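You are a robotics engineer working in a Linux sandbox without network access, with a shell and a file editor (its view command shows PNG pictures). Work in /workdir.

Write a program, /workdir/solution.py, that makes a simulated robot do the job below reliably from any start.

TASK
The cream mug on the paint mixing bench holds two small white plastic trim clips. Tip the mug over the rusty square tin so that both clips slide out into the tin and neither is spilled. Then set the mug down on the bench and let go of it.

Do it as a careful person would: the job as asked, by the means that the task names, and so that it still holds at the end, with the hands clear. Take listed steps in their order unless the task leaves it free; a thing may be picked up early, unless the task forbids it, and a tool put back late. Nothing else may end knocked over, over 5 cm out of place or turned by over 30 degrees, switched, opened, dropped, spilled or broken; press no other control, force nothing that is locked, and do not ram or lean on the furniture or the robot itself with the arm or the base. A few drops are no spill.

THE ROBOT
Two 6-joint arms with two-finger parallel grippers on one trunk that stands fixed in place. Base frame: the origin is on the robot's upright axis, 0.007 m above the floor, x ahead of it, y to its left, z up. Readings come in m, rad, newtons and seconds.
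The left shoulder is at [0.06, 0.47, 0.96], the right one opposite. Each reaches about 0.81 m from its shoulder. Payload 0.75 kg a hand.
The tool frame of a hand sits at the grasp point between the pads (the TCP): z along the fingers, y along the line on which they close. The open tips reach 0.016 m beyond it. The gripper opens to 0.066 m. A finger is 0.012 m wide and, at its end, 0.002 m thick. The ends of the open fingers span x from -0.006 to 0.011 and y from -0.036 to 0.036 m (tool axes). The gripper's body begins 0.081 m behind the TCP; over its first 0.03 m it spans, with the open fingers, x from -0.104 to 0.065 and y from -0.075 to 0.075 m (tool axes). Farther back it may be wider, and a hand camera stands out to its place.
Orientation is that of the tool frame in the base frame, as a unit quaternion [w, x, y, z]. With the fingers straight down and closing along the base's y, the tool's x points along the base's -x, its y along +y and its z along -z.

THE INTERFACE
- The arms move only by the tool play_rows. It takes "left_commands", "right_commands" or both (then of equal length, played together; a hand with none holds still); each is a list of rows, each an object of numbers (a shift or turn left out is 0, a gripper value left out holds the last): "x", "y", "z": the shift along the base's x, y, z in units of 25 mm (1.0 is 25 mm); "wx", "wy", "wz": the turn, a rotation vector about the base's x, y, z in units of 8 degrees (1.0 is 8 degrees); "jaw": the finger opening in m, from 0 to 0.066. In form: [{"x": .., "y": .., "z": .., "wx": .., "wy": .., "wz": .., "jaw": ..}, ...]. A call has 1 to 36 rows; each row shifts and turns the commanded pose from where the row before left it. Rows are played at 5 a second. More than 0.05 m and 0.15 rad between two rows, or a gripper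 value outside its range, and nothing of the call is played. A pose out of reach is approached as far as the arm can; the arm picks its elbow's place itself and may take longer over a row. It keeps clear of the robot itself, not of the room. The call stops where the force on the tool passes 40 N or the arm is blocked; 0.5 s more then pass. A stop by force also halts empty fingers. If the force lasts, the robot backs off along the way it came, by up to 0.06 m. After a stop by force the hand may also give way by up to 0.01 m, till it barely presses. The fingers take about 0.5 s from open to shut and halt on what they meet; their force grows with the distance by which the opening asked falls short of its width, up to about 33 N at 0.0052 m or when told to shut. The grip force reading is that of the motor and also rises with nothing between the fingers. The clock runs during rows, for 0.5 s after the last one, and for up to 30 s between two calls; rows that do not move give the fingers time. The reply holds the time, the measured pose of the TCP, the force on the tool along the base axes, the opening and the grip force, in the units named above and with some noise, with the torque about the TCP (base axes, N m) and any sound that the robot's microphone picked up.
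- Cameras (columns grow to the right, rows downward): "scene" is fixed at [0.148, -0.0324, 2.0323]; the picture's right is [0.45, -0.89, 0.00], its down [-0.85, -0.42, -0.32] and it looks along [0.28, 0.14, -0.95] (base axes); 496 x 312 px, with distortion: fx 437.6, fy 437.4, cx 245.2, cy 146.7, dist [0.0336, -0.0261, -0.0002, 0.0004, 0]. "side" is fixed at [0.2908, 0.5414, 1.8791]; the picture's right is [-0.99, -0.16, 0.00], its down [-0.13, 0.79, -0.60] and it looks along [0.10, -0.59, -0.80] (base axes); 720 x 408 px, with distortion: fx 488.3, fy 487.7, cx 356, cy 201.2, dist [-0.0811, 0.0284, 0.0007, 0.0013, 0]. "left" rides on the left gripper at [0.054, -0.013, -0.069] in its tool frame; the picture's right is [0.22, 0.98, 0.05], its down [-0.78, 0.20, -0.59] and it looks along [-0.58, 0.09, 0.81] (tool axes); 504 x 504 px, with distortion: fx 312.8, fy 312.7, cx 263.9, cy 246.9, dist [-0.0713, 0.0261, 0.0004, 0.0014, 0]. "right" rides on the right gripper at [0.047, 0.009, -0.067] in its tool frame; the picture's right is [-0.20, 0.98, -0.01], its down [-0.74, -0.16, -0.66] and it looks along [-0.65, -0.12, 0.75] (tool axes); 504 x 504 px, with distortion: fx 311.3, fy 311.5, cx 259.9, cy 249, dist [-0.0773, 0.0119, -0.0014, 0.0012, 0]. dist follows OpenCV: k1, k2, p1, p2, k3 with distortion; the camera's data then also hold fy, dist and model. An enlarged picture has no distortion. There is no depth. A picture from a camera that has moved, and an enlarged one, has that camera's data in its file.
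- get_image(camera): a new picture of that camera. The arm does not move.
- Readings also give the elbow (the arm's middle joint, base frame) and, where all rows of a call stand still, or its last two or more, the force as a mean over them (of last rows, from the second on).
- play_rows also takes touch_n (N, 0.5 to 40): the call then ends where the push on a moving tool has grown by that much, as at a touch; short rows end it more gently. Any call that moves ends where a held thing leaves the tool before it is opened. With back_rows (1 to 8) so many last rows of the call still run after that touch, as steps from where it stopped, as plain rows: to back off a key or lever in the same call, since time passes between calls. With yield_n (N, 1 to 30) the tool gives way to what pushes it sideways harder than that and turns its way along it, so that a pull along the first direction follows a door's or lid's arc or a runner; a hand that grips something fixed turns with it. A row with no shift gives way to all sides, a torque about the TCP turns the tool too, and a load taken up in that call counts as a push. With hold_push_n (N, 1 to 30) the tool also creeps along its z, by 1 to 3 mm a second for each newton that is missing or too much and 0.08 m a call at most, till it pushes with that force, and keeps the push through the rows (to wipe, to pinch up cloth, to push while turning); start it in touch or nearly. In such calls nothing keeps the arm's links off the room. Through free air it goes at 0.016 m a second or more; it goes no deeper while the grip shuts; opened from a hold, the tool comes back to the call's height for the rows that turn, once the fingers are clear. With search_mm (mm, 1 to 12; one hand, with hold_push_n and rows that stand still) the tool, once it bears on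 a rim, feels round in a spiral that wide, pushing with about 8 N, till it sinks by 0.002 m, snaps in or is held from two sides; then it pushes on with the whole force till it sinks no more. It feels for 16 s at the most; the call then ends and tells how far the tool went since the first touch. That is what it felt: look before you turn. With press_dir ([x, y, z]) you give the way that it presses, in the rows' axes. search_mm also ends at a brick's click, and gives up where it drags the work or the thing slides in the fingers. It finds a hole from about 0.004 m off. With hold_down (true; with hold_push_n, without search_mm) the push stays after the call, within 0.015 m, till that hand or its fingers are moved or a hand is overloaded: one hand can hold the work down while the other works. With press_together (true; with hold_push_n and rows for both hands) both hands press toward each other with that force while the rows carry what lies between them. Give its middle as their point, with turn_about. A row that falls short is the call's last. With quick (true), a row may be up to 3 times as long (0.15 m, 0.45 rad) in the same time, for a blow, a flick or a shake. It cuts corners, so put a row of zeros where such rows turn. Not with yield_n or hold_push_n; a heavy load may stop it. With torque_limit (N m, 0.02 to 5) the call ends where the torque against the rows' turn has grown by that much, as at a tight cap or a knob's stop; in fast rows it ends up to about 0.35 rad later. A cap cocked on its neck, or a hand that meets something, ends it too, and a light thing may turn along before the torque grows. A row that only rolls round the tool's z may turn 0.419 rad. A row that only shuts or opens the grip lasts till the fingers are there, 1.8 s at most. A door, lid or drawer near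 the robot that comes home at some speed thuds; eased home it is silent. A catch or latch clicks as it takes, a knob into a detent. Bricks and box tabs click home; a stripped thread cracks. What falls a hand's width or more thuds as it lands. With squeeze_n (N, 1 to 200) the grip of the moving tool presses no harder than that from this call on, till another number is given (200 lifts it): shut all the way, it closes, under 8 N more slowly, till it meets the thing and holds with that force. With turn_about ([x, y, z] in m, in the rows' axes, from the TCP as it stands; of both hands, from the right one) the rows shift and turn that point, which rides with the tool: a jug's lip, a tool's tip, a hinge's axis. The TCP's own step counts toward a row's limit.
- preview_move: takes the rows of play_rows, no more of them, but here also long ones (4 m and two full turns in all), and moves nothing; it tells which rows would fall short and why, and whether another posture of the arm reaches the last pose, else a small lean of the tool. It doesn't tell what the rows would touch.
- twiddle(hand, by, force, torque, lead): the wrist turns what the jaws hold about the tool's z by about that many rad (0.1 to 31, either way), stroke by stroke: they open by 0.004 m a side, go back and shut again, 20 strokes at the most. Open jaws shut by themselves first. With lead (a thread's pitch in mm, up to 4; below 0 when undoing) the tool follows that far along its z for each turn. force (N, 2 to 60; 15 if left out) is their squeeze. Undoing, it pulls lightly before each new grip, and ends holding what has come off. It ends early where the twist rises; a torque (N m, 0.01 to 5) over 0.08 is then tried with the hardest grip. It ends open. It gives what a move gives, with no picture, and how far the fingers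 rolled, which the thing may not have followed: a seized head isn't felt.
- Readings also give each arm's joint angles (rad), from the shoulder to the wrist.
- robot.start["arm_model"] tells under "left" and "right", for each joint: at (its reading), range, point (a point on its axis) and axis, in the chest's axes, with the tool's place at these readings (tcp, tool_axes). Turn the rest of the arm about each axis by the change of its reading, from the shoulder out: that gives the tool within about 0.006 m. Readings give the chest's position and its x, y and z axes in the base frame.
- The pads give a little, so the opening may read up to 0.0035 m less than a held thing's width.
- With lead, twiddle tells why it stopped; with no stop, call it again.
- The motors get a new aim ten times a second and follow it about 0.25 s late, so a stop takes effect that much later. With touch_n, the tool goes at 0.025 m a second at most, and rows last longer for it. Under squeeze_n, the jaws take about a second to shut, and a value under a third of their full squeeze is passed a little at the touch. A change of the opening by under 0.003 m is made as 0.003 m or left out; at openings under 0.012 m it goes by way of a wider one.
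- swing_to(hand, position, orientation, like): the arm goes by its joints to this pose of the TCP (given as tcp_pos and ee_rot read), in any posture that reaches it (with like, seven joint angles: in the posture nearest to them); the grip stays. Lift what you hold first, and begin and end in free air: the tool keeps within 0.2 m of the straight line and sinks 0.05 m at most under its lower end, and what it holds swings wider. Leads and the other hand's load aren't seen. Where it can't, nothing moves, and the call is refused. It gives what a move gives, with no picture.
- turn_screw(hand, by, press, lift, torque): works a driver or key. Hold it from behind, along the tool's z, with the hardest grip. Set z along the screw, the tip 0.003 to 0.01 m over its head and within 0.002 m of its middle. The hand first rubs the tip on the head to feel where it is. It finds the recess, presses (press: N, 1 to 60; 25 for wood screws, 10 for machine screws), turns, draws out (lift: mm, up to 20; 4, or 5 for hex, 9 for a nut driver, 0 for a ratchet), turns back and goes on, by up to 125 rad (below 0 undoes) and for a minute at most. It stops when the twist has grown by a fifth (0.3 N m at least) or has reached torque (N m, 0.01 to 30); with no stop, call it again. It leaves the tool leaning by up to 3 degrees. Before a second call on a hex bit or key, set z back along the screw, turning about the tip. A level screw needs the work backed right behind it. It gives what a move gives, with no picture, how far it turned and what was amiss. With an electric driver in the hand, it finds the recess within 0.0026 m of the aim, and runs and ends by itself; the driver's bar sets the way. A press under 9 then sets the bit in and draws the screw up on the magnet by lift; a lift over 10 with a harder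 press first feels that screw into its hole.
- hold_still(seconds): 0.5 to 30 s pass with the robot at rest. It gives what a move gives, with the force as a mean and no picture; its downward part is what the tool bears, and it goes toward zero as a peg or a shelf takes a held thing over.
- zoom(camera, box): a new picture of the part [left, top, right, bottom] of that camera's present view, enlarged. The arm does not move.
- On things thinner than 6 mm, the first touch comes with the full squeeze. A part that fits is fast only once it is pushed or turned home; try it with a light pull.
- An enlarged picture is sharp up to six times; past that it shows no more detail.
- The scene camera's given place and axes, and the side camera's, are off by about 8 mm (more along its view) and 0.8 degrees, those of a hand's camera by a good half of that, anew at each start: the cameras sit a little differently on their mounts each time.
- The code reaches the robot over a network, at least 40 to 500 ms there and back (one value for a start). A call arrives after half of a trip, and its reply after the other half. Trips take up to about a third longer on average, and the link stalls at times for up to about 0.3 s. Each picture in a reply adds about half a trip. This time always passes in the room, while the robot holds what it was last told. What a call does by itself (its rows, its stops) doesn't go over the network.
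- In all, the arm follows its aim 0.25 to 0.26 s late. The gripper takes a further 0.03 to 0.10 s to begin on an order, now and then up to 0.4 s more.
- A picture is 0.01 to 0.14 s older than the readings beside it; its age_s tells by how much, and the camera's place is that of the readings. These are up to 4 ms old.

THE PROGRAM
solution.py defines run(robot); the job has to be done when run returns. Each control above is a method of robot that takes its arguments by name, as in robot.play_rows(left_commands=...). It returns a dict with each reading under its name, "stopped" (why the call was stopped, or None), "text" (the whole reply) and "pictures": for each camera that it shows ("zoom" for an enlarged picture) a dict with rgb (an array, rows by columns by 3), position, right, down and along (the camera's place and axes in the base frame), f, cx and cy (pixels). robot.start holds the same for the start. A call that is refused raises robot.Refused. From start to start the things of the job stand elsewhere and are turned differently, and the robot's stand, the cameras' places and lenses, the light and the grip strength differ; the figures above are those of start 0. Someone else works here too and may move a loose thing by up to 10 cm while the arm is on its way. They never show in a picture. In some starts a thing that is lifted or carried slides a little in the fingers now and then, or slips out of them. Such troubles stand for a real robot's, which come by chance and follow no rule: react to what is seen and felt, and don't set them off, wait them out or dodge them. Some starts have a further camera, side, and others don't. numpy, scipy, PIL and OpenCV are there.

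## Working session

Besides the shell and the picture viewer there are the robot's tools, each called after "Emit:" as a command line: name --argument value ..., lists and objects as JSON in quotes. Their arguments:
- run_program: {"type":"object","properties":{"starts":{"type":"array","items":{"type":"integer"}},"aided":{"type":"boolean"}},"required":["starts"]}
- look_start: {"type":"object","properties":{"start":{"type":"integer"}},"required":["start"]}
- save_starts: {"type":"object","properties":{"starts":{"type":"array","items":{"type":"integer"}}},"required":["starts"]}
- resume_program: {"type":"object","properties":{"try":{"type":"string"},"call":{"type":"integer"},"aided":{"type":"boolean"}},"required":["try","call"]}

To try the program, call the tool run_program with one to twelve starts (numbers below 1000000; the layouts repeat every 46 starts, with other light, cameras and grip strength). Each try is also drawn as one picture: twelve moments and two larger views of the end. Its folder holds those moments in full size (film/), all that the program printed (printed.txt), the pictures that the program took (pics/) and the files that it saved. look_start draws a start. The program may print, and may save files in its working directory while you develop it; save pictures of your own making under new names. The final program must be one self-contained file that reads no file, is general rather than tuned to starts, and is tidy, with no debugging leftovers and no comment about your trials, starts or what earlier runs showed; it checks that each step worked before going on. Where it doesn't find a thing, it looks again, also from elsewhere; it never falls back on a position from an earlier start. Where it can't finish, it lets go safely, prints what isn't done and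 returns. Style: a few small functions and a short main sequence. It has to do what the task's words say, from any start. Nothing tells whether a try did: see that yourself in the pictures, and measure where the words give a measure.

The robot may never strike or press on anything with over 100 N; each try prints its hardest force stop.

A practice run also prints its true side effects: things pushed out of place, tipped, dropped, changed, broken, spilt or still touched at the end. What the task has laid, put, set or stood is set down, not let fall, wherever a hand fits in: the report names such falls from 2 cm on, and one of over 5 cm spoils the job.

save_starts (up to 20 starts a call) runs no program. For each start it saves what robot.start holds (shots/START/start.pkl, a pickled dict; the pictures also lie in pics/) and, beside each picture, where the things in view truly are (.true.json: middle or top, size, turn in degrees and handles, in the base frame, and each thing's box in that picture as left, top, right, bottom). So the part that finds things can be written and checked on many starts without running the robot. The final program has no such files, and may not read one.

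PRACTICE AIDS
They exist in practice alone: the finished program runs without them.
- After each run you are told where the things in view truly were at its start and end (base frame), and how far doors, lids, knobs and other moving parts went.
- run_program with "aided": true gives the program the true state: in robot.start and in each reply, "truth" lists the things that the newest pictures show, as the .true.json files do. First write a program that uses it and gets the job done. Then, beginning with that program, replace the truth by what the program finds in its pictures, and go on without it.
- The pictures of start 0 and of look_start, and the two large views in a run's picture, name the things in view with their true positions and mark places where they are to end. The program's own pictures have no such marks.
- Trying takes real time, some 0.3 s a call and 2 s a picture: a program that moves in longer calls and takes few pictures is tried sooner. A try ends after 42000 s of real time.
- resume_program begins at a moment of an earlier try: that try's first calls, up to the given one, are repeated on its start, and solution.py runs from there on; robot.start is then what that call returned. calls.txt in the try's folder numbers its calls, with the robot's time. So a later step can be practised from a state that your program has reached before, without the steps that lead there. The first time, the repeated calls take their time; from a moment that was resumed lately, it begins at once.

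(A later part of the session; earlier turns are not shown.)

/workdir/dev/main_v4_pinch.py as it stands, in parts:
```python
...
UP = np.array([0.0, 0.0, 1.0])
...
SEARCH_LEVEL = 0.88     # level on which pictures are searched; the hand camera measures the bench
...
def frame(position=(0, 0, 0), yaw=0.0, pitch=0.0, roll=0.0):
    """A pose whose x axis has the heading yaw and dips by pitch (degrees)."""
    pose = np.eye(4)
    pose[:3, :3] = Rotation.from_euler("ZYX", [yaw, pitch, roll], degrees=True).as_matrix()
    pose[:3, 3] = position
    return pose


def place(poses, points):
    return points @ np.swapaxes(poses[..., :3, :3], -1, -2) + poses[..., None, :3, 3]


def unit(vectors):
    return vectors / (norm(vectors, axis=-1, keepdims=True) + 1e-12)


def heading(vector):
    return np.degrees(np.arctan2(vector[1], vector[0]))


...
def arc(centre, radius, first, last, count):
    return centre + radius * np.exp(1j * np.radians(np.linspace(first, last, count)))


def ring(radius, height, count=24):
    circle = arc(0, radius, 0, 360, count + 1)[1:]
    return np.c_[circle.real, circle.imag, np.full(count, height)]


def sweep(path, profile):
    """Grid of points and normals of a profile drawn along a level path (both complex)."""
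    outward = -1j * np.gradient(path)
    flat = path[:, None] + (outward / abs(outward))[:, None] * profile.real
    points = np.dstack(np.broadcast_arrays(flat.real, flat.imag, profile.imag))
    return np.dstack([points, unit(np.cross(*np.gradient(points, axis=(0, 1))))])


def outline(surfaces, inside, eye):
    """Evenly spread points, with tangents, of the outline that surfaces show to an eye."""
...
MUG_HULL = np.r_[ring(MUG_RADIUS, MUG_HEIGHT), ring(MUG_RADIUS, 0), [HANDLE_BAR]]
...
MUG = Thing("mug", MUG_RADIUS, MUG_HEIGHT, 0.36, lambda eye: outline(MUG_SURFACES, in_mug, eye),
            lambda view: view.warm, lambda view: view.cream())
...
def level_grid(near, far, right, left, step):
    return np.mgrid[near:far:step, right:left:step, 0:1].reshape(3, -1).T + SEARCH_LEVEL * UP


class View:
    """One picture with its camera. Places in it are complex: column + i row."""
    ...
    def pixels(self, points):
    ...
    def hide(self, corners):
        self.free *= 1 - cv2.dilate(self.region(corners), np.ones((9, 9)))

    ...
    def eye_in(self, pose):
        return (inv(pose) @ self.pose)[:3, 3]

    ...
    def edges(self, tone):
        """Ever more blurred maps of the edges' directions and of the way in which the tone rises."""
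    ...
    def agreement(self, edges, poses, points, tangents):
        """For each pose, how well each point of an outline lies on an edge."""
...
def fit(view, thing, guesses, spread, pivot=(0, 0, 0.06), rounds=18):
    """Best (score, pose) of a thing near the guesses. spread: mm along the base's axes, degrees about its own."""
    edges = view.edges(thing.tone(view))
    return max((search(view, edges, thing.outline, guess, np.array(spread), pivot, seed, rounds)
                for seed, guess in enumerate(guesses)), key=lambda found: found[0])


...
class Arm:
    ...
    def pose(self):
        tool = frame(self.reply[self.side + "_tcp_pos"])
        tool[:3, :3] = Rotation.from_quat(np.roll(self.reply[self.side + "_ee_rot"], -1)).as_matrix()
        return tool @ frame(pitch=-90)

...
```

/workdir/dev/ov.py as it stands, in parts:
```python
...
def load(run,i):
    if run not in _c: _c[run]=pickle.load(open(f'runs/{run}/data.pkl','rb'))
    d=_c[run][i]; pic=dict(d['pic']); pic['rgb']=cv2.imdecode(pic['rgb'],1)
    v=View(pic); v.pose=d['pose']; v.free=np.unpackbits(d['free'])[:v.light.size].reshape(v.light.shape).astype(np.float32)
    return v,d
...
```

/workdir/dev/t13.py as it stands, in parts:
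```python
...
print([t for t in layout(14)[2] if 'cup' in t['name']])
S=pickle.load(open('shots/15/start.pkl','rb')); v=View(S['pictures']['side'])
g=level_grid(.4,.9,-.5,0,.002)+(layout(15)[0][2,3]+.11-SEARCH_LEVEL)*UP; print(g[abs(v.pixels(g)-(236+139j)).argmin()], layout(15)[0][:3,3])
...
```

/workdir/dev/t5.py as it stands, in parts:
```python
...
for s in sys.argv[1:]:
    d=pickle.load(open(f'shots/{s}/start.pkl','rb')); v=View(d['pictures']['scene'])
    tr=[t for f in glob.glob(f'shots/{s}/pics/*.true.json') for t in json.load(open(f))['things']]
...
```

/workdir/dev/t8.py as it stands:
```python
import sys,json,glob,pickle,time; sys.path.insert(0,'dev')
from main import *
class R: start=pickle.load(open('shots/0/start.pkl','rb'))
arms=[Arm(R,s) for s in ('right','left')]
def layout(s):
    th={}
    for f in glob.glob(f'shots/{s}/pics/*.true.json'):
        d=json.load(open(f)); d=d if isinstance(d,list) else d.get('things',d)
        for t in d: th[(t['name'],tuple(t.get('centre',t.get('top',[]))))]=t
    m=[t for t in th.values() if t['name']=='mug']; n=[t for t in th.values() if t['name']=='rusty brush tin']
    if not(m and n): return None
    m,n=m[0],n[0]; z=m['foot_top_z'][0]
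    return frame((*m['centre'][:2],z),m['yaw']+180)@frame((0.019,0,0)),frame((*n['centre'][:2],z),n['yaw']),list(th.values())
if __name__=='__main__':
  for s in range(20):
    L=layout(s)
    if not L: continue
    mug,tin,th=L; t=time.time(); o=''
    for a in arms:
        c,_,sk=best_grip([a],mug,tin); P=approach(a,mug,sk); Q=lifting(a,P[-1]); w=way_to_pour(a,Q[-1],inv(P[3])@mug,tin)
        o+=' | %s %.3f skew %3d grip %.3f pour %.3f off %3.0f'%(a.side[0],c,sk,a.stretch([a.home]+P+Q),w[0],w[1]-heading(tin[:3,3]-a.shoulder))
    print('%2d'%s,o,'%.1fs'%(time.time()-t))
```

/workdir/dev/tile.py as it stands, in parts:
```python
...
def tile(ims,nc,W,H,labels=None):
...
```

```bash
cd /workdir && cat > dev/t14.py <<'E'
import sys; sys.path.insert(0,'dev')
from t8 import *
CUP_SURF=[sweep(arc(0,0.045,0,360,49),np.r_[arc(-12+2j,2,-100,-10,4),np.linspace(-9.5+8j,-1+104j,20),arc(-1+109j,1,-30,200,6)]/1000)]
def in_cup(p):
    return (np.hypot(p[...,0],p[...,1])<0.032+0.08*p[...,2])&(abs(p[...,2]-.055)<.051)
tiles=[]
for s in sorted(int(x.split('/')[1]) for x in glob.glob('shots/*')):
    L=layout(s)
    if not L: continue
    mug,tin,th=L; S=pickle.load(open(f'shots/{s}/start.pkl','rb')); o='%3d'%s
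    for cam in ('scene','side'):
        v=View(S['pictures'][cam]); 
        sc,m=fit(v,MUG,[mug],(12,12,2,0,0,10),rounds=8); v.hide(place(m,MUG_HULL))
        e=v.edges(0*v.light)[0]
        spots=level_grid(.3,.8,-.48,mug[1,3],.003)+(mug[2,3]-SEARCH_LEVEL)*UP
        P=np.tile(np.eye(4),(len(spots),1,1)); P[:,:3,3]=spots
        pts,tan=outline(CUP_SURF,in_cup,v.eye_in(frame(mug[:3,3]+[0,-.12,0])))
        a=v.agreement(e,P,pts,tan).mean(1); o+=' | '+cam; im=np.array(v.picture['rgb']); im=cv2.resize(im,None,fx=2,fy=2,interpolation=cv2.INTER_CUBIC)
        for k in range(3):
            i=a.argmax(); o+=' %.2f(%.2f,%.2f)'%(a[i],*spots[i][:2])
            if a[i]>.17:
                for p in v.pixels(pts+spots[i])[::2]: cv2.circle(im,(int(p.real*2+1),int(p.imag*2+1)),0,(255,0,0),-1)
                cv2.putText(im,'%.2f'%a[i],(int(p.real*2),int(p.imag*2)),0,.5,(255,255,0),1)
            a[norm(spots-spots[i],axis=1)<.07]=0
        c=v.pixels(np.array([.56,-.26,.93]))*2; im=cv2.copyMakeBorder(im,600,600,600,600,0); x,y=int(c.real)+600,int(c.imag)+600
        tiles.append(im[y-150:y+150,x-160:x+160])
    print(o,[np.round(t['centre'][:2],2).tolist() for t in th if t['name']=='mixing cup'])
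cv2.imwrite('view/cups.png',np.vstack([np.hstack(tiles[i*6:i*6+6]) for i in range(5)])[...,::-1])
E
python3 dev/t14.py
```

```text
  0 | scene 0.38(0.75,-0.19) 0.31(0.58,-0.30) 0.31(0.74,-0.39) | side 0.36(0.60,-0.29) 0.34(0.76,-0.17) 0.33(0.76,-0.38) [[0.6, -0.28]]
  1 | scene 0.31(0.66,-0.32) 0.17(0.63,-0.48) 0.13(0.35,-0.36) | side 0.18(0.62,-0.23) 0.11(0.46,-0.33) 0.10(0.57,-0.32) []
  2 | scene 0.25(0.61,-0.03) 0.14(0.36,-0.17) 0.11(0.46,-0.15) | side 0.38(0.62,-0.36) 0.33(0.79,-0.40) 0.17(0.80,-0.16) [[0.61, -0.36]]
  3 | scene 0.40(0.69,-0.24) 0.29(0.67,-0.43) 0.27(0.76,-0.07) | side 0.16(0.67,-0.23) 0.10(0.48,-0.30) 0.10(0.55,-0.22) []
  5 | scene 0.32(0.80,-0.10) 0.19(0.65,-0.22) 0.17(0.44,-0.11) | side 0.21(0.64,-0.20) 0.17(0.48,-0.13) 0.11(0.32,-0.34) []
  6 | scene 0.24(0.69,-0.26) 0.24(0.59,-0.11) 0.19(0.68,-0.48) | side 0.36(0.68,-0.25) 0.32(0.76,-0.16) 0.09(0.54,-0.14) []
  7 | scene 0.19(0.47,-0.19) 0.18(0.71,-0.30) 0.13(0.40,-0.27) | side 0.15(0.53,-0.24) 0.11(0.32,-0.32) 0.11(0.32,-0.17) []
  8 | scene 0.31(0.71,-0.10) 0.30(0.80,-0.23) 0.14(0.58,-0.41) | side 0.23(0.72,-0.11) 0.21(0.63,-0.12) 0.16(0.43,-0.36) []
  9 | scene 0.22(0.51,-0.14) 0.13(0.44,-0.32) 0.13(0.40,-0.23) | side 0.39(0.59,-0.32) 0.34(0.73,-0.18) 0.31(0.72,-0.41) [[0.6, -0.33]]
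 10 | scene 0.16(0.51,-0.07) 0.12(0.46,-0.28) 0.11(0.41,-0.21) | side 0.18(0.77,-0.38) 0.16(0.77,-0.24) 0.13(0.51,-0.41) [[0.56, -0.34]]
 11 | scene 0.15(0.48,-0.18) 0.13(0.72,-0.19) 0.07(0.30,-0.31) | side 0.40(0.70,-0.21) 0.26(0.60,-0.40) 0.16(0.74,-0.43) [[0.6, -0.4]]
 12 | scene 0.20(0.55,-0.17) 0.11(0.41,-0.27) 0.09(0.33,-0.26) | side 0.37(0.74,-0.21) 0.13(0.55,-0.24) 0.11(0.49,-0.13) []
 13 | scene 0.36(0.70,-0.13) 0.12(0.36,-0.01) 0.12(0.36,-0.08) | side 0.33(0.71,-0.12) 0.16(0.31,-0.14) 0.15(0.51,-0.47) []
 14 | scene 0.15(0.52,-0.16) 0.13(0.79,-0.17) 0.10(0.41,-0.24) | side 0.32(0.59,-0.33) 0.14(0.55,-0.15) 0.13(0.52,-0.24) [[0.58, -0.33]]
 15 | scene 0.14(0.71,-0.18) 0.13(0.34,-0.15) 0.13(0.33,-0.25) | side 0.32(0.65,-0.26) 0.14(0.50,-0.39) 0.13(0.57,-0.27) []
 16 | scene 0.36(0.67,-0.33) 0.19(0.68,-0.10) 0.16(0.71,-0.46) | side 0.13(0.31,-0.47) 0.12(0.47,-0.31) 0.11(0.75,-0.47) []
 17 | scene 0.22(0.70,-0.31) 0.17(0.55,-0.12) 0.15(0.61,-0.47) | side 0.16(0.58,-0.16) 0.12(0.38,-0.33) 0.10(0.47,-0.33) []
 18 | scene 0.36(0.69,-0.17) 0.15(0.36,-0.24) 0.15(0.37,-0.45) | side 0.19(0.66,-0.20) 0.11(0.42,-0.44) 0.10(0.57,-0.21) []
 19 | scene 0.34(0.61,-0.30) 0.31(0.77,-0.39) 0.30(0.77,-0.19) | side 0.39(0.78,-0.22) 0.39(0.61,-0.34) 0.34(0.77,-0.42) [[0.6, -0.31]]
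 46 | scene 0.34(0.61,-0.29) 0.17(0.55,-0.46) 0.16(0.55,-0.00) | side 0.10(0.58,-0.10) 0.08(0.50,-0.01) 0.07(0.73,-0.01) [[0.6, -0.28]]
 47 | scene 0.20(0.60,-0.22) 0.16(0.45,-0.31) 0.12(0.37,-0.30) | side 0.35(0.70,-0.34) 0.12(0.77,-0.35) 0.10(0.53,-0.29) []
 48 | scene 0.33(0.61,-0.37) 0.24(0.61,-0.03) 0.19(0.36,-0.17) | side 0.16(0.40,-0.22) 0.12(0.63,-0.10) 0.10(0.63,-0.03) [[0.61, -0.36]]
 49 | scene 0.29(0.68,-0.22) 0.22(0.53,-0.20) 0.12(0.78,-0.23) | side 0.38(0.68,-0.24) 0.28(0.76,-0.07) 0.18(0.80,-0.22) []
 51 | scene 0.12(0.45,-0.15) 0.07(0.32,-0.17) 0.05(0.77,-0.13) | side 0.09(0.32,-0.17) 0.09(0.47,-0.10) 0.09(0.39,-0.37) []
 52 | scene 0.34(0.70,-0.22) 0.14(0.61,-0.47) 0.14(0.74,-0.33) | side 0.27(0.77,-0.14) 0.14(0.60,-0.15) 0.11(0.69,-0.23) []
 53 | scene 0.15(0.51,-0.21) 0.07(0.30,-0.17) 0.06(0.38,-0.28) | side 0.37(0.73,-0.30) 0.15(0.31,-0.38) 0.14(0.56,-0.44) []
 54 | scene 0.35(0.72,-0.10) 0.20(0.61,-0.10) 0.13(0.40,-0.25) | side 0.35(0.72,-0.12) 0.21(0.80,-0.24) 0.14(0.30,-0.43) []
 55 | scene 0.33(0.60,-0.31) 0.33(0.74,-0.17) 0.32(0.73,-0.41) | side 0.16(0.76,-0.19) 0.16(0.54,-0.17) 0.14(0.33,-0.24) [[0.6, -0.33]]
460056 | scene 0.27(0.55,-0.34) 0.18(0.52,-0.07) 0.13(0.46,-0.28) | side 0.37(0.58,-0.36) 0.32(0.77,-0.25) 0.31(0.79,-0.40) [[0.56, -0.34]]
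460057 | scene 0.13(0.31,-0.34) 0.09(0.45,-0.22) 0.06(0.41,-0.32) | side 0.42(0.70,-0.20) 0.14(0.77,-0.35) 0.14(0.60,-0.39) [[0.6, -0.4]]
460058 | scene 0.25(0.51,-0.12) 0.19(0.37,-0.26) 0.12(0.53,-0.23) | side 0.25(0.73,-0.22) 0.20(0.42,-0.32) 0.17(0.57,-0.19) []
460059 | scene 0.35(0.73,-0.14) 0.16(0.54,-0.10) 0.13(0.38,-0.18) | side 0.34(0.69,-0.13) 0.14(0.68,-0.04) 0.13(0.55,-0.19) []
460060 | scene 0.35(0.80,-0.19) 0.23(0.47,-0.27) 0.14(0.51,-0.16) | side 0.17(0.56,-0.22) 0.10(0.31,-0.24) 0.09(0.38,-0.32) [[0.58, -0.33]]
920061 | scene 0.27(0.69,-0.27) 0.17(0.72,-0.15) 0.15(0.61,-0.29) | side 0.29(0.67,-0.26) 0.17(0.73,-0.18) 0.12(0.52,-0.35) []
920062 | scene 0.32(0.65,-0.33) 0.18(0.65,-0.10) 0.18(0.66,-0.48) | side 0.15(0.55,-0.25) 0.09(0.67,-0.16) 0.09(0.32,-0.18) []
920063 | scene 0.32(0.69,-0.31) 0.15(0.54,-0.12) 0.13(0.35,-0.22) | side 0.16(0.57,-0.16) 0.13(0.39,-0.33) 0.11(0.36,-0.25) []
920064 | scene 0.36(0.66,-0.20) 0.16(0.43,-0.28) 0.15(0.76,-0.31) | side 0.33(0.65,-0.19) 0.18(0.57,-0.20) 0.13(0.44,-0.37) []
920065 | scene 0.37(0.62,-0.31) 0.35(0.79,-0.20) 0.34(0.78,-0.40) | side 0.29(0.77,-0.19) 0.28(0.76,-0.06) 0.10(0.68,-0.16) [[0.6, -0.31]]
```

View /workdir/view/cups.png

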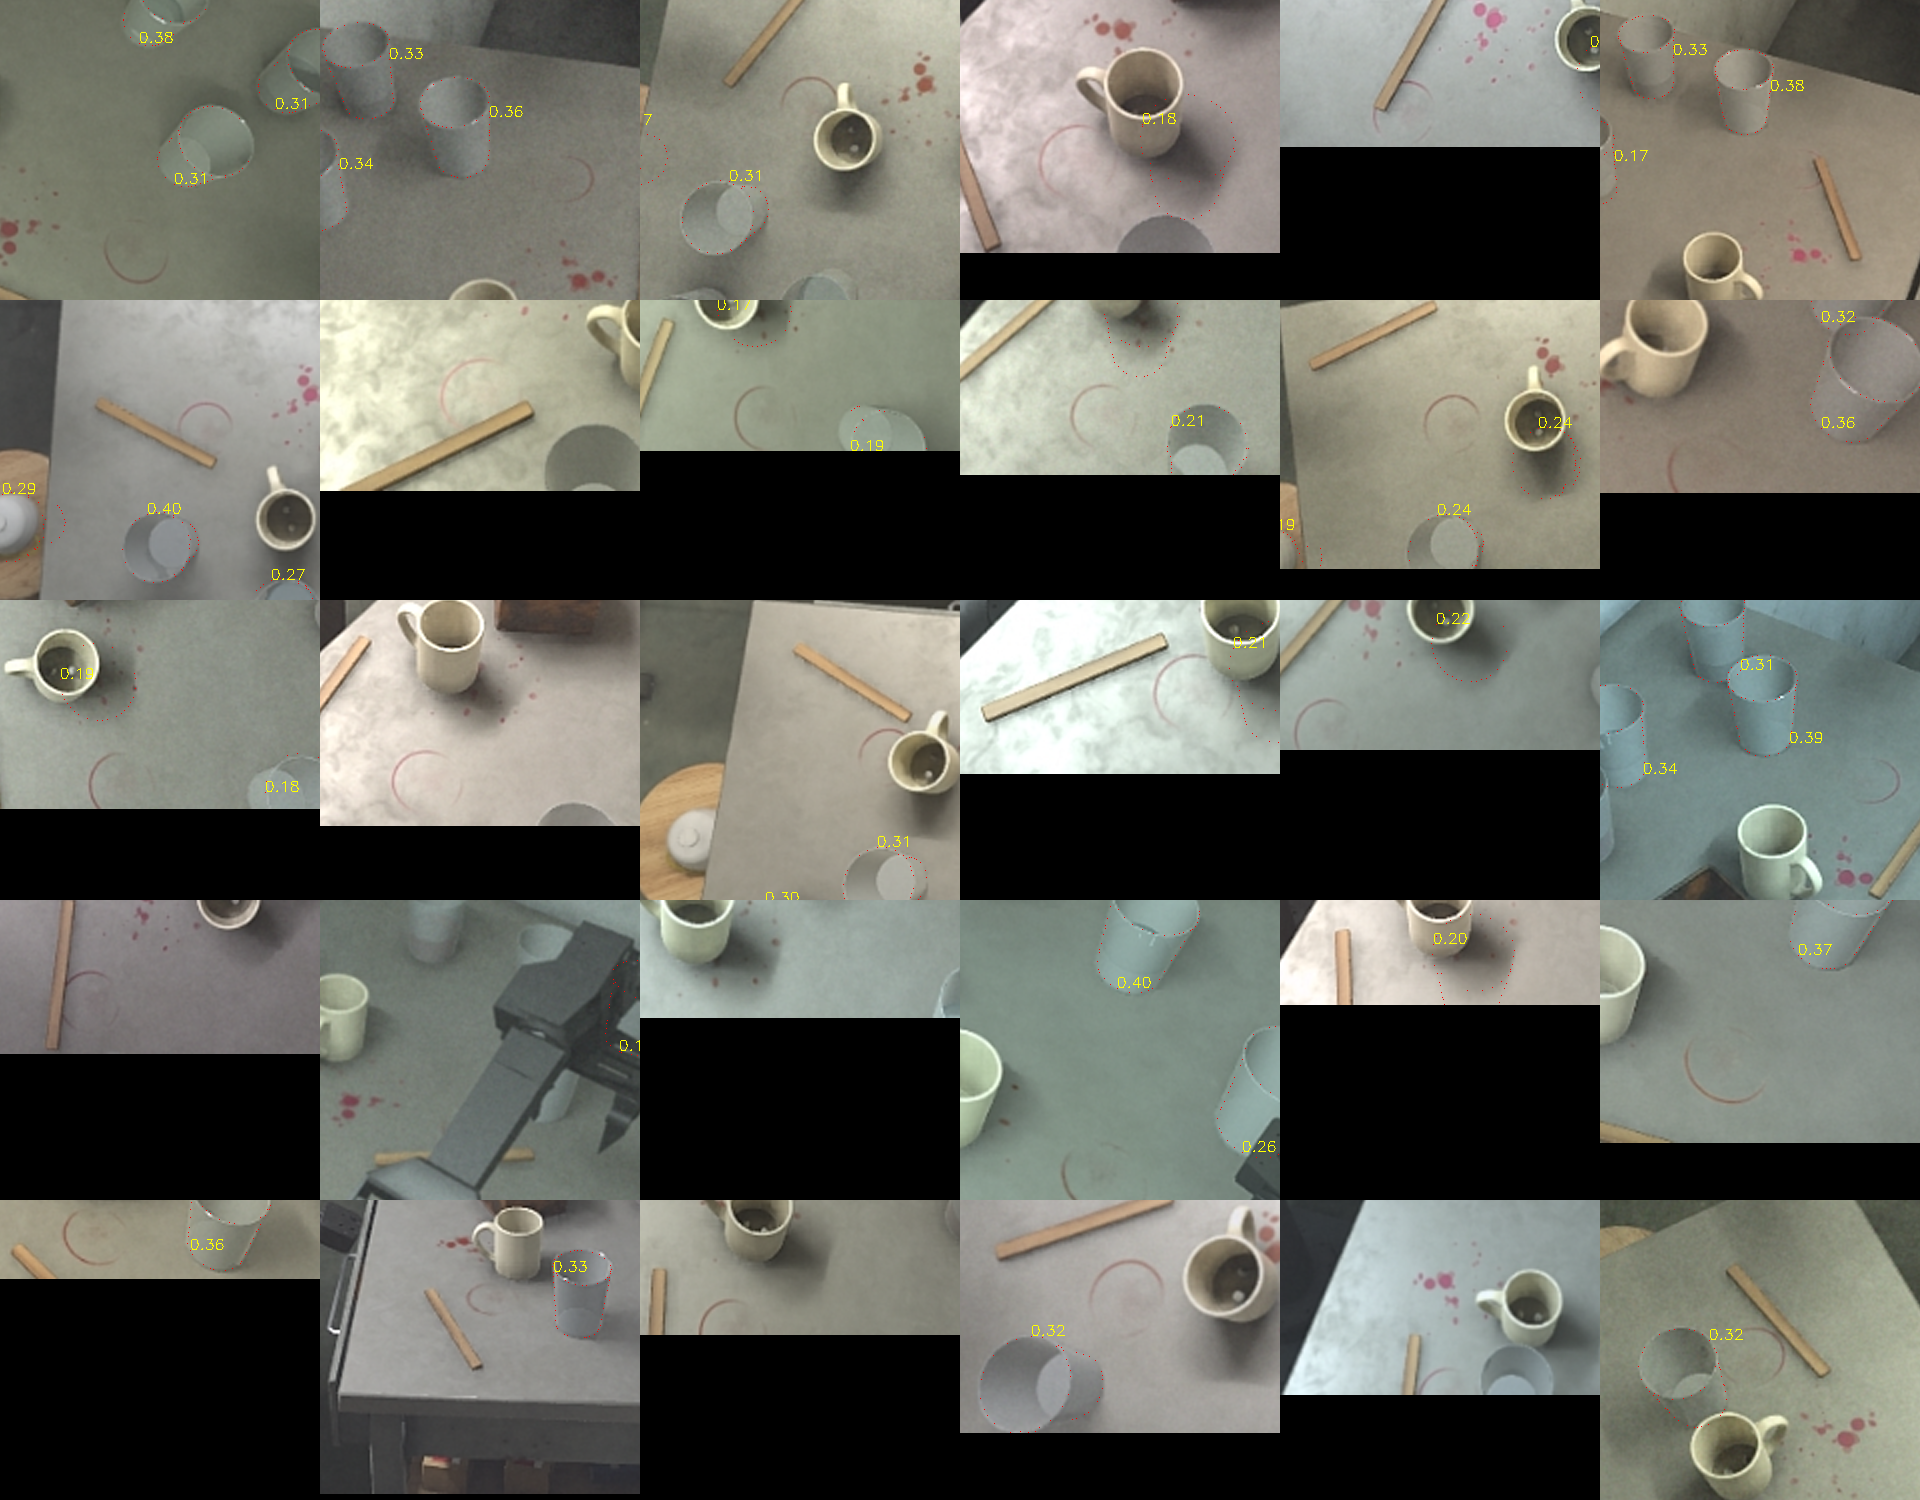

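```bash
cd /workdir && cat > dev/t14.py <<'E'
import sys; sys.path.insert(0,'dev')
from t8 import *
def cup_outline(eye):
    rim,foot=ring(.045,.11,60),ring(.035,0,40)[10:-10]
    lines=[rim,foot]+[np.linspace((0,s*.035,0),(0,s*.045,.11),20) for s in (1,-1)]
    return np.vstack(lines),unit(np.vstack([np.gradient(l,axis=0) for l in lines]))
tiles=[]; t0=time.time()
for s in sorted(int(x.split('/')[1]) for x in glob.glob('shots/*')):
    L=layout(s)
    if not L: continue
    mug,tin,th=L; S=pickle.load(open(f'shots/{s}/start.pkl','rb')); o='%3d'%(s%46)
    for cam in ('scene','side','right','left'):
        v=View(S['pictures'][cam]); 
        e=v.edges(-v.warm)[0]
        spots=level_grid(*(mug[:2,3,None]+[[-.22,.12],[-.3,.3]]).ravel(),.003)
        P=np.tile(np.eye(4),(len(spots),1,1)); P[:,:3,3]=spots
        P[:,:3,:3]=Rotation.from_euler('Z',heading((spots-v.pose[:3,3]).T)[:,None],True).as_matrix()
        pts,tan=cup_outline(0)
        a=v.agreement(e,P,pts,tan).mean(1); o+=' | '; im=np.array(v.picture['rgb'])
        for k in range(3):
            i=a.argmax()
            if a[i]>.17:
                o+=' %.2f(%.2f,%.2f)'%(a[i],*spots[i][:2])
                for p in v.pixels(place(P[i],pts)): cv2.circle(im,(int(p.real+.5),int(p.imag+.5)),1,(255,0,0),-1)
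                cv2.putText(im,'%.2f'%a[i],(int(p.real),int(p.imag)),0,.8,(255,255,0),2)
            a[norm(spots-spots[i],axis=1)<.07]=0
        if cam=='right': tiles.append(cv2.resize(im,(320,320),interpolation=cv2.INTER_AREA))
    print(o,[np.round(t['centre'][:2],2).tolist() for t in th if t['name']=='mixing cup'])
print(time.time()-t0)
cv2.imwrite('view/cups.png',np.vstack([np.hstack(tiles[i*5:i*5+5]) for i in range(3)])[...,::-1])
E
python3 dev/t14.py
```

```text
  0 |  0.37(0.47,-0.02) 0.36(0.35,0.28) 0.28(0.47,0.10) |  0.31(0.50,0.18) 0.27(0.59,-0.28) 0.20(0.43,0.16) |  |  [[0.6, -0.28]]
  1 |  0.35(0.46,0.03) 0.34(0.53,-0.19) 0.25(0.66,-0.33) |  0.28(0.54,-0.21) 0.20(0.38,0.04) 0.19(0.63,-0.25) |  |  []
  2 |  0.25(0.57,0.27) 0.22(0.56,-0.02) 0.17(0.45,0.21) |  0.27(0.56,-0.02) 0.19(0.36,0.22) 0.19(0.44,0.27) |  |  [[0.61, -0.36]]
  3 |  0.32(0.57,0.03) 0.28(0.64,-0.07) 0.25(0.69,-0.24) |  0.27(0.52,0.11) 0.25(0.63,-0.08) 0.25(0.75,-0.06) |  |  []
  5 |  0.30(0.39,0.03) 0.22(0.27,0.11) 0.21(0.39,-0.11) |  0.28(0.40,0.04) 0.27(0.40,-0.10) 0.21(0.48,-0.14) |  |  []
  6 |  0.38(0.51,0.13) 0.24(0.39,0.18) 0.23(0.55,-0.12) |  0.30(0.54,-0.12) 0.21(0.48,0.15) |  |  []
  7 |  0.34(0.44,-0.17) 0.32(0.50,-0.00) 0.22(0.26,-0.02) |  0.26(0.44,-0.17) 0.23(0.43,0.03) 0.21(0.52,-0.05) |  |  []
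  8 |  0.34(0.55,-0.07) 0.29(0.58,0.17) 0.18(0.47,-0.26) |  0.24(0.63,-0.13) 0.22(0.56,-0.09) 0.22(0.58,0.20) |  |  []
  9 |  0.34(0.46,0.01) 0.29(0.46,-0.13) 0.25(0.56,0.04) |  0.32(0.59,-0.33) 0.25(0.47,-0.12) 0.20(0.49,0.07) |  |  [[0.6, -0.33]]
 10 |  0.28(0.48,0.09) 0.19(0.34,0.19) 0.17(0.45,-0.07) |  0.39(0.47,-0.08) 0.30(0.45,0.09) 0.18(0.38,0.02) |  |  [[0.56, -0.34]]
 11 |  0.29(0.42,-0.14) 0.20(0.49,-0.01) 0.19(0.50,0.06) |  0.29(0.41,-0.16) 0.23(0.45,0.03) 0.20(0.40,-0.04) |  |  [[0.6, -0.4]]
 12 |  0.29(0.55,0.10) 0.26(0.48,-0.11) 0.24(0.58,0.17) |  0.26(0.60,0.18) 0.26(0.49,-0.11) |  |  []
 13 |  0.32(0.59,0.00) 0.32(0.62,0.21) 0.31(0.69,-0.13) |  0.28(0.62,0.23) 0.26(0.71,-0.12) 0.23(0.60,0.01) |  |  []
 14 |  0.26(0.47,-0.12) 0.25(0.36,0.15) 0.23(0.42,0.06) |  0.26(0.50,0.12) 0.25(0.49,-0.12) 0.25(0.59,-0.33) |  |  [[0.58, -0.33]]
 15 |  0.34(0.65,-0.18) 0.28(0.50,-0.30) 0.20(0.62,0.11) |  0.26(0.65,-0.26) 0.25(0.64,-0.14) 0.18(0.48,0.15) |  |  []
 16 |  0.35(0.62,-0.09) 0.32(0.67,-0.33) 0.24(0.60,0.06) |  0.35(0.62,-0.09) 0.25(0.54,-0.14) 0.23(0.58,0.09) |  |  []
 17 |  0.32(0.43,0.12) 0.31(0.51,-0.11) 0.21(0.50,0.15) |  0.26(0.50,-0.11) 0.26(0.40,0.18) 0.22(0.58,-0.17) |  |  []
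 18 |  0.21(0.36,-0.24) 0.21(0.47,0.05) 0.21(0.35,-0.13) |  0.34(0.51,-0.17) 0.28(0.49,0.05) 0.18(0.50,-0.08) |  |  []
 19 |  0.32(0.48,0.23) 0.26(0.46,0.16) 0.19(0.57,0.15) |  0.35(0.49,0.03) 0.30(0.33,0.29) 0.25(0.37,-0.14) |  |  [[0.6, -0.31]]
  0 |  0.34(0.41,0.28) 0.28(0.61,-0.29) 0.28(0.57,0.12) |  0.31(0.50,-0.01) 0.29(0.47,0.06) 0.18(0.50,0.21) |  |  [[0.6, -0.28]]
  1 |  0.34(0.54,-0.21) 0.27(0.46,-0.32) 0.21(0.48,-0.00) |  0.33(0.55,-0.22) 0.29(0.48,0.06) 0.22(0.43,-0.03) |  0.27(0.39,-0.51) |  []
  2 |  0.30(0.55,-0.03) 0.29(0.56,0.27) |  0.36(0.56,-0.02) 0.27(0.40,-0.22) 0.19(0.55,0.21) |  |  [[0.61, -0.36]]
  3 |  0.36(0.64,-0.07) 0.35(0.57,0.04) 0.20(0.72,0.02) |  0.35(0.55,0.09) 0.32(0.68,-0.25) 0.29(0.64,-0.07) |  |  []
  5 |  0.26(0.38,0.10) 0.25(0.40,-0.12) 0.22(0.44,0.05) |  0.33(0.45,0.11) 0.26(0.42,-0.08) 0.22(0.38,0.07) |  |  []
  6 |  0.37(0.55,-0.09) 0.24(0.55,0.16) 0.23(0.62,-0.05) |  0.26(0.54,-0.10) 0.20(0.36,-0.31) 0.19(0.60,0.18) |  |  []
  7 |  0.30(0.45,-0.18) 0.29(0.52,-0.01) 0.19(0.34,-0.26) |  0.37(0.45,-0.16) 0.31(0.53,0.03) 0.21(0.30,-0.38) |  |  []
  8 |  0.37(0.61,0.14) 0.24(0.54,0.10) 0.19(0.67,0.16) |  0.23(0.56,-0.10) 0.21(0.52,-0.01) 0.18(0.57,0.10) |  0.18(0.39,-0.39) |  []
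  9 |  0.36(0.41,0.05) 0.35(0.46,-0.10) 0.31(0.48,0.03) |  0.28(0.48,-0.11) 0.22(0.49,0.02) 0.21(0.59,0.07) |  |  [[0.6, -0.33]]
 10 |  0.33(0.47,0.08) 0.25(0.47,-0.06) 0.23(0.55,-0.34) |  0.30(0.58,-0.36) 0.29(0.50,0.07) 0.26(0.48,-0.06) |  |  [[0.56, -0.34]]
 11 |  0.30(0.39,-0.18) 0.23(0.43,-0.12) 0.23(0.43,0.04) |  0.27(0.40,-0.16) 0.22(0.38,-0.06) 0.21(0.45,0.04) |  |  [[0.6, -0.4]]
 12 |  0.26(0.47,-0.12) 0.21(0.56,0.16) |  0.30(0.49,-0.12) 0.29(0.42,-0.29) 0.25(0.56,0.09) |  |  []
 13 |  0.38(0.61,0.16) 0.27(0.60,0.01) 0.22(0.53,-0.12) |  0.25(0.69,-0.14) 0.24(0.54,0.21) 0.22(0.58,-0.01) |  |  []
 14 |  0.36(0.42,0.09) 0.31(0.46,-0.15) 0.21(0.40,-0.26) |  0.29(0.49,-0.16) 0.28(0.40,0.12) 0.24(0.42,-0.00) |  |  [[0.58, -0.33]]
 15 |  0.39(0.67,-0.15) 0.28(0.59,0.14) 0.21(0.69,-0.27) |  0.30(0.67,-0.26) 0.26(0.65,-0.15) 0.23(0.73,-0.20) |  |  []
 16 |  0.29(0.60,-0.09) 0.28(0.66,-0.33) 0.21(0.59,0.05) |  0.25(0.61,-0.10) 0.24(0.57,0.07) 0.21(0.64,-0.02) |  |  []
 17 |  0.32(0.42,0.12) 0.30(0.50,-0.10) 0.19(0.34,-0.27) |  0.24(0.51,-0.11) 0.21(0.38,0.16) 0.20(0.51,0.15) |  |  []
 18 |  0.31(0.50,-0.18) 0.30(0.50,-0.01) 0.22(0.40,-0.30) |  0.30(0.59,-0.02) 0.27(0.48,0.09) 0.25(0.50,-0.16) |  0.18(0.35,-0.42) 0.18(0.40,-0.35) |  []
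 19 |  0.24(0.28,-0.07) 0.24(0.48,0.12) 0.22(0.52,0.05) |  0.25(0.50,0.03) 0.24(0.50,0.21) 0.18(0.44,0.09) |  |  [[0.6, -0.31]]
66.48203420639038
```

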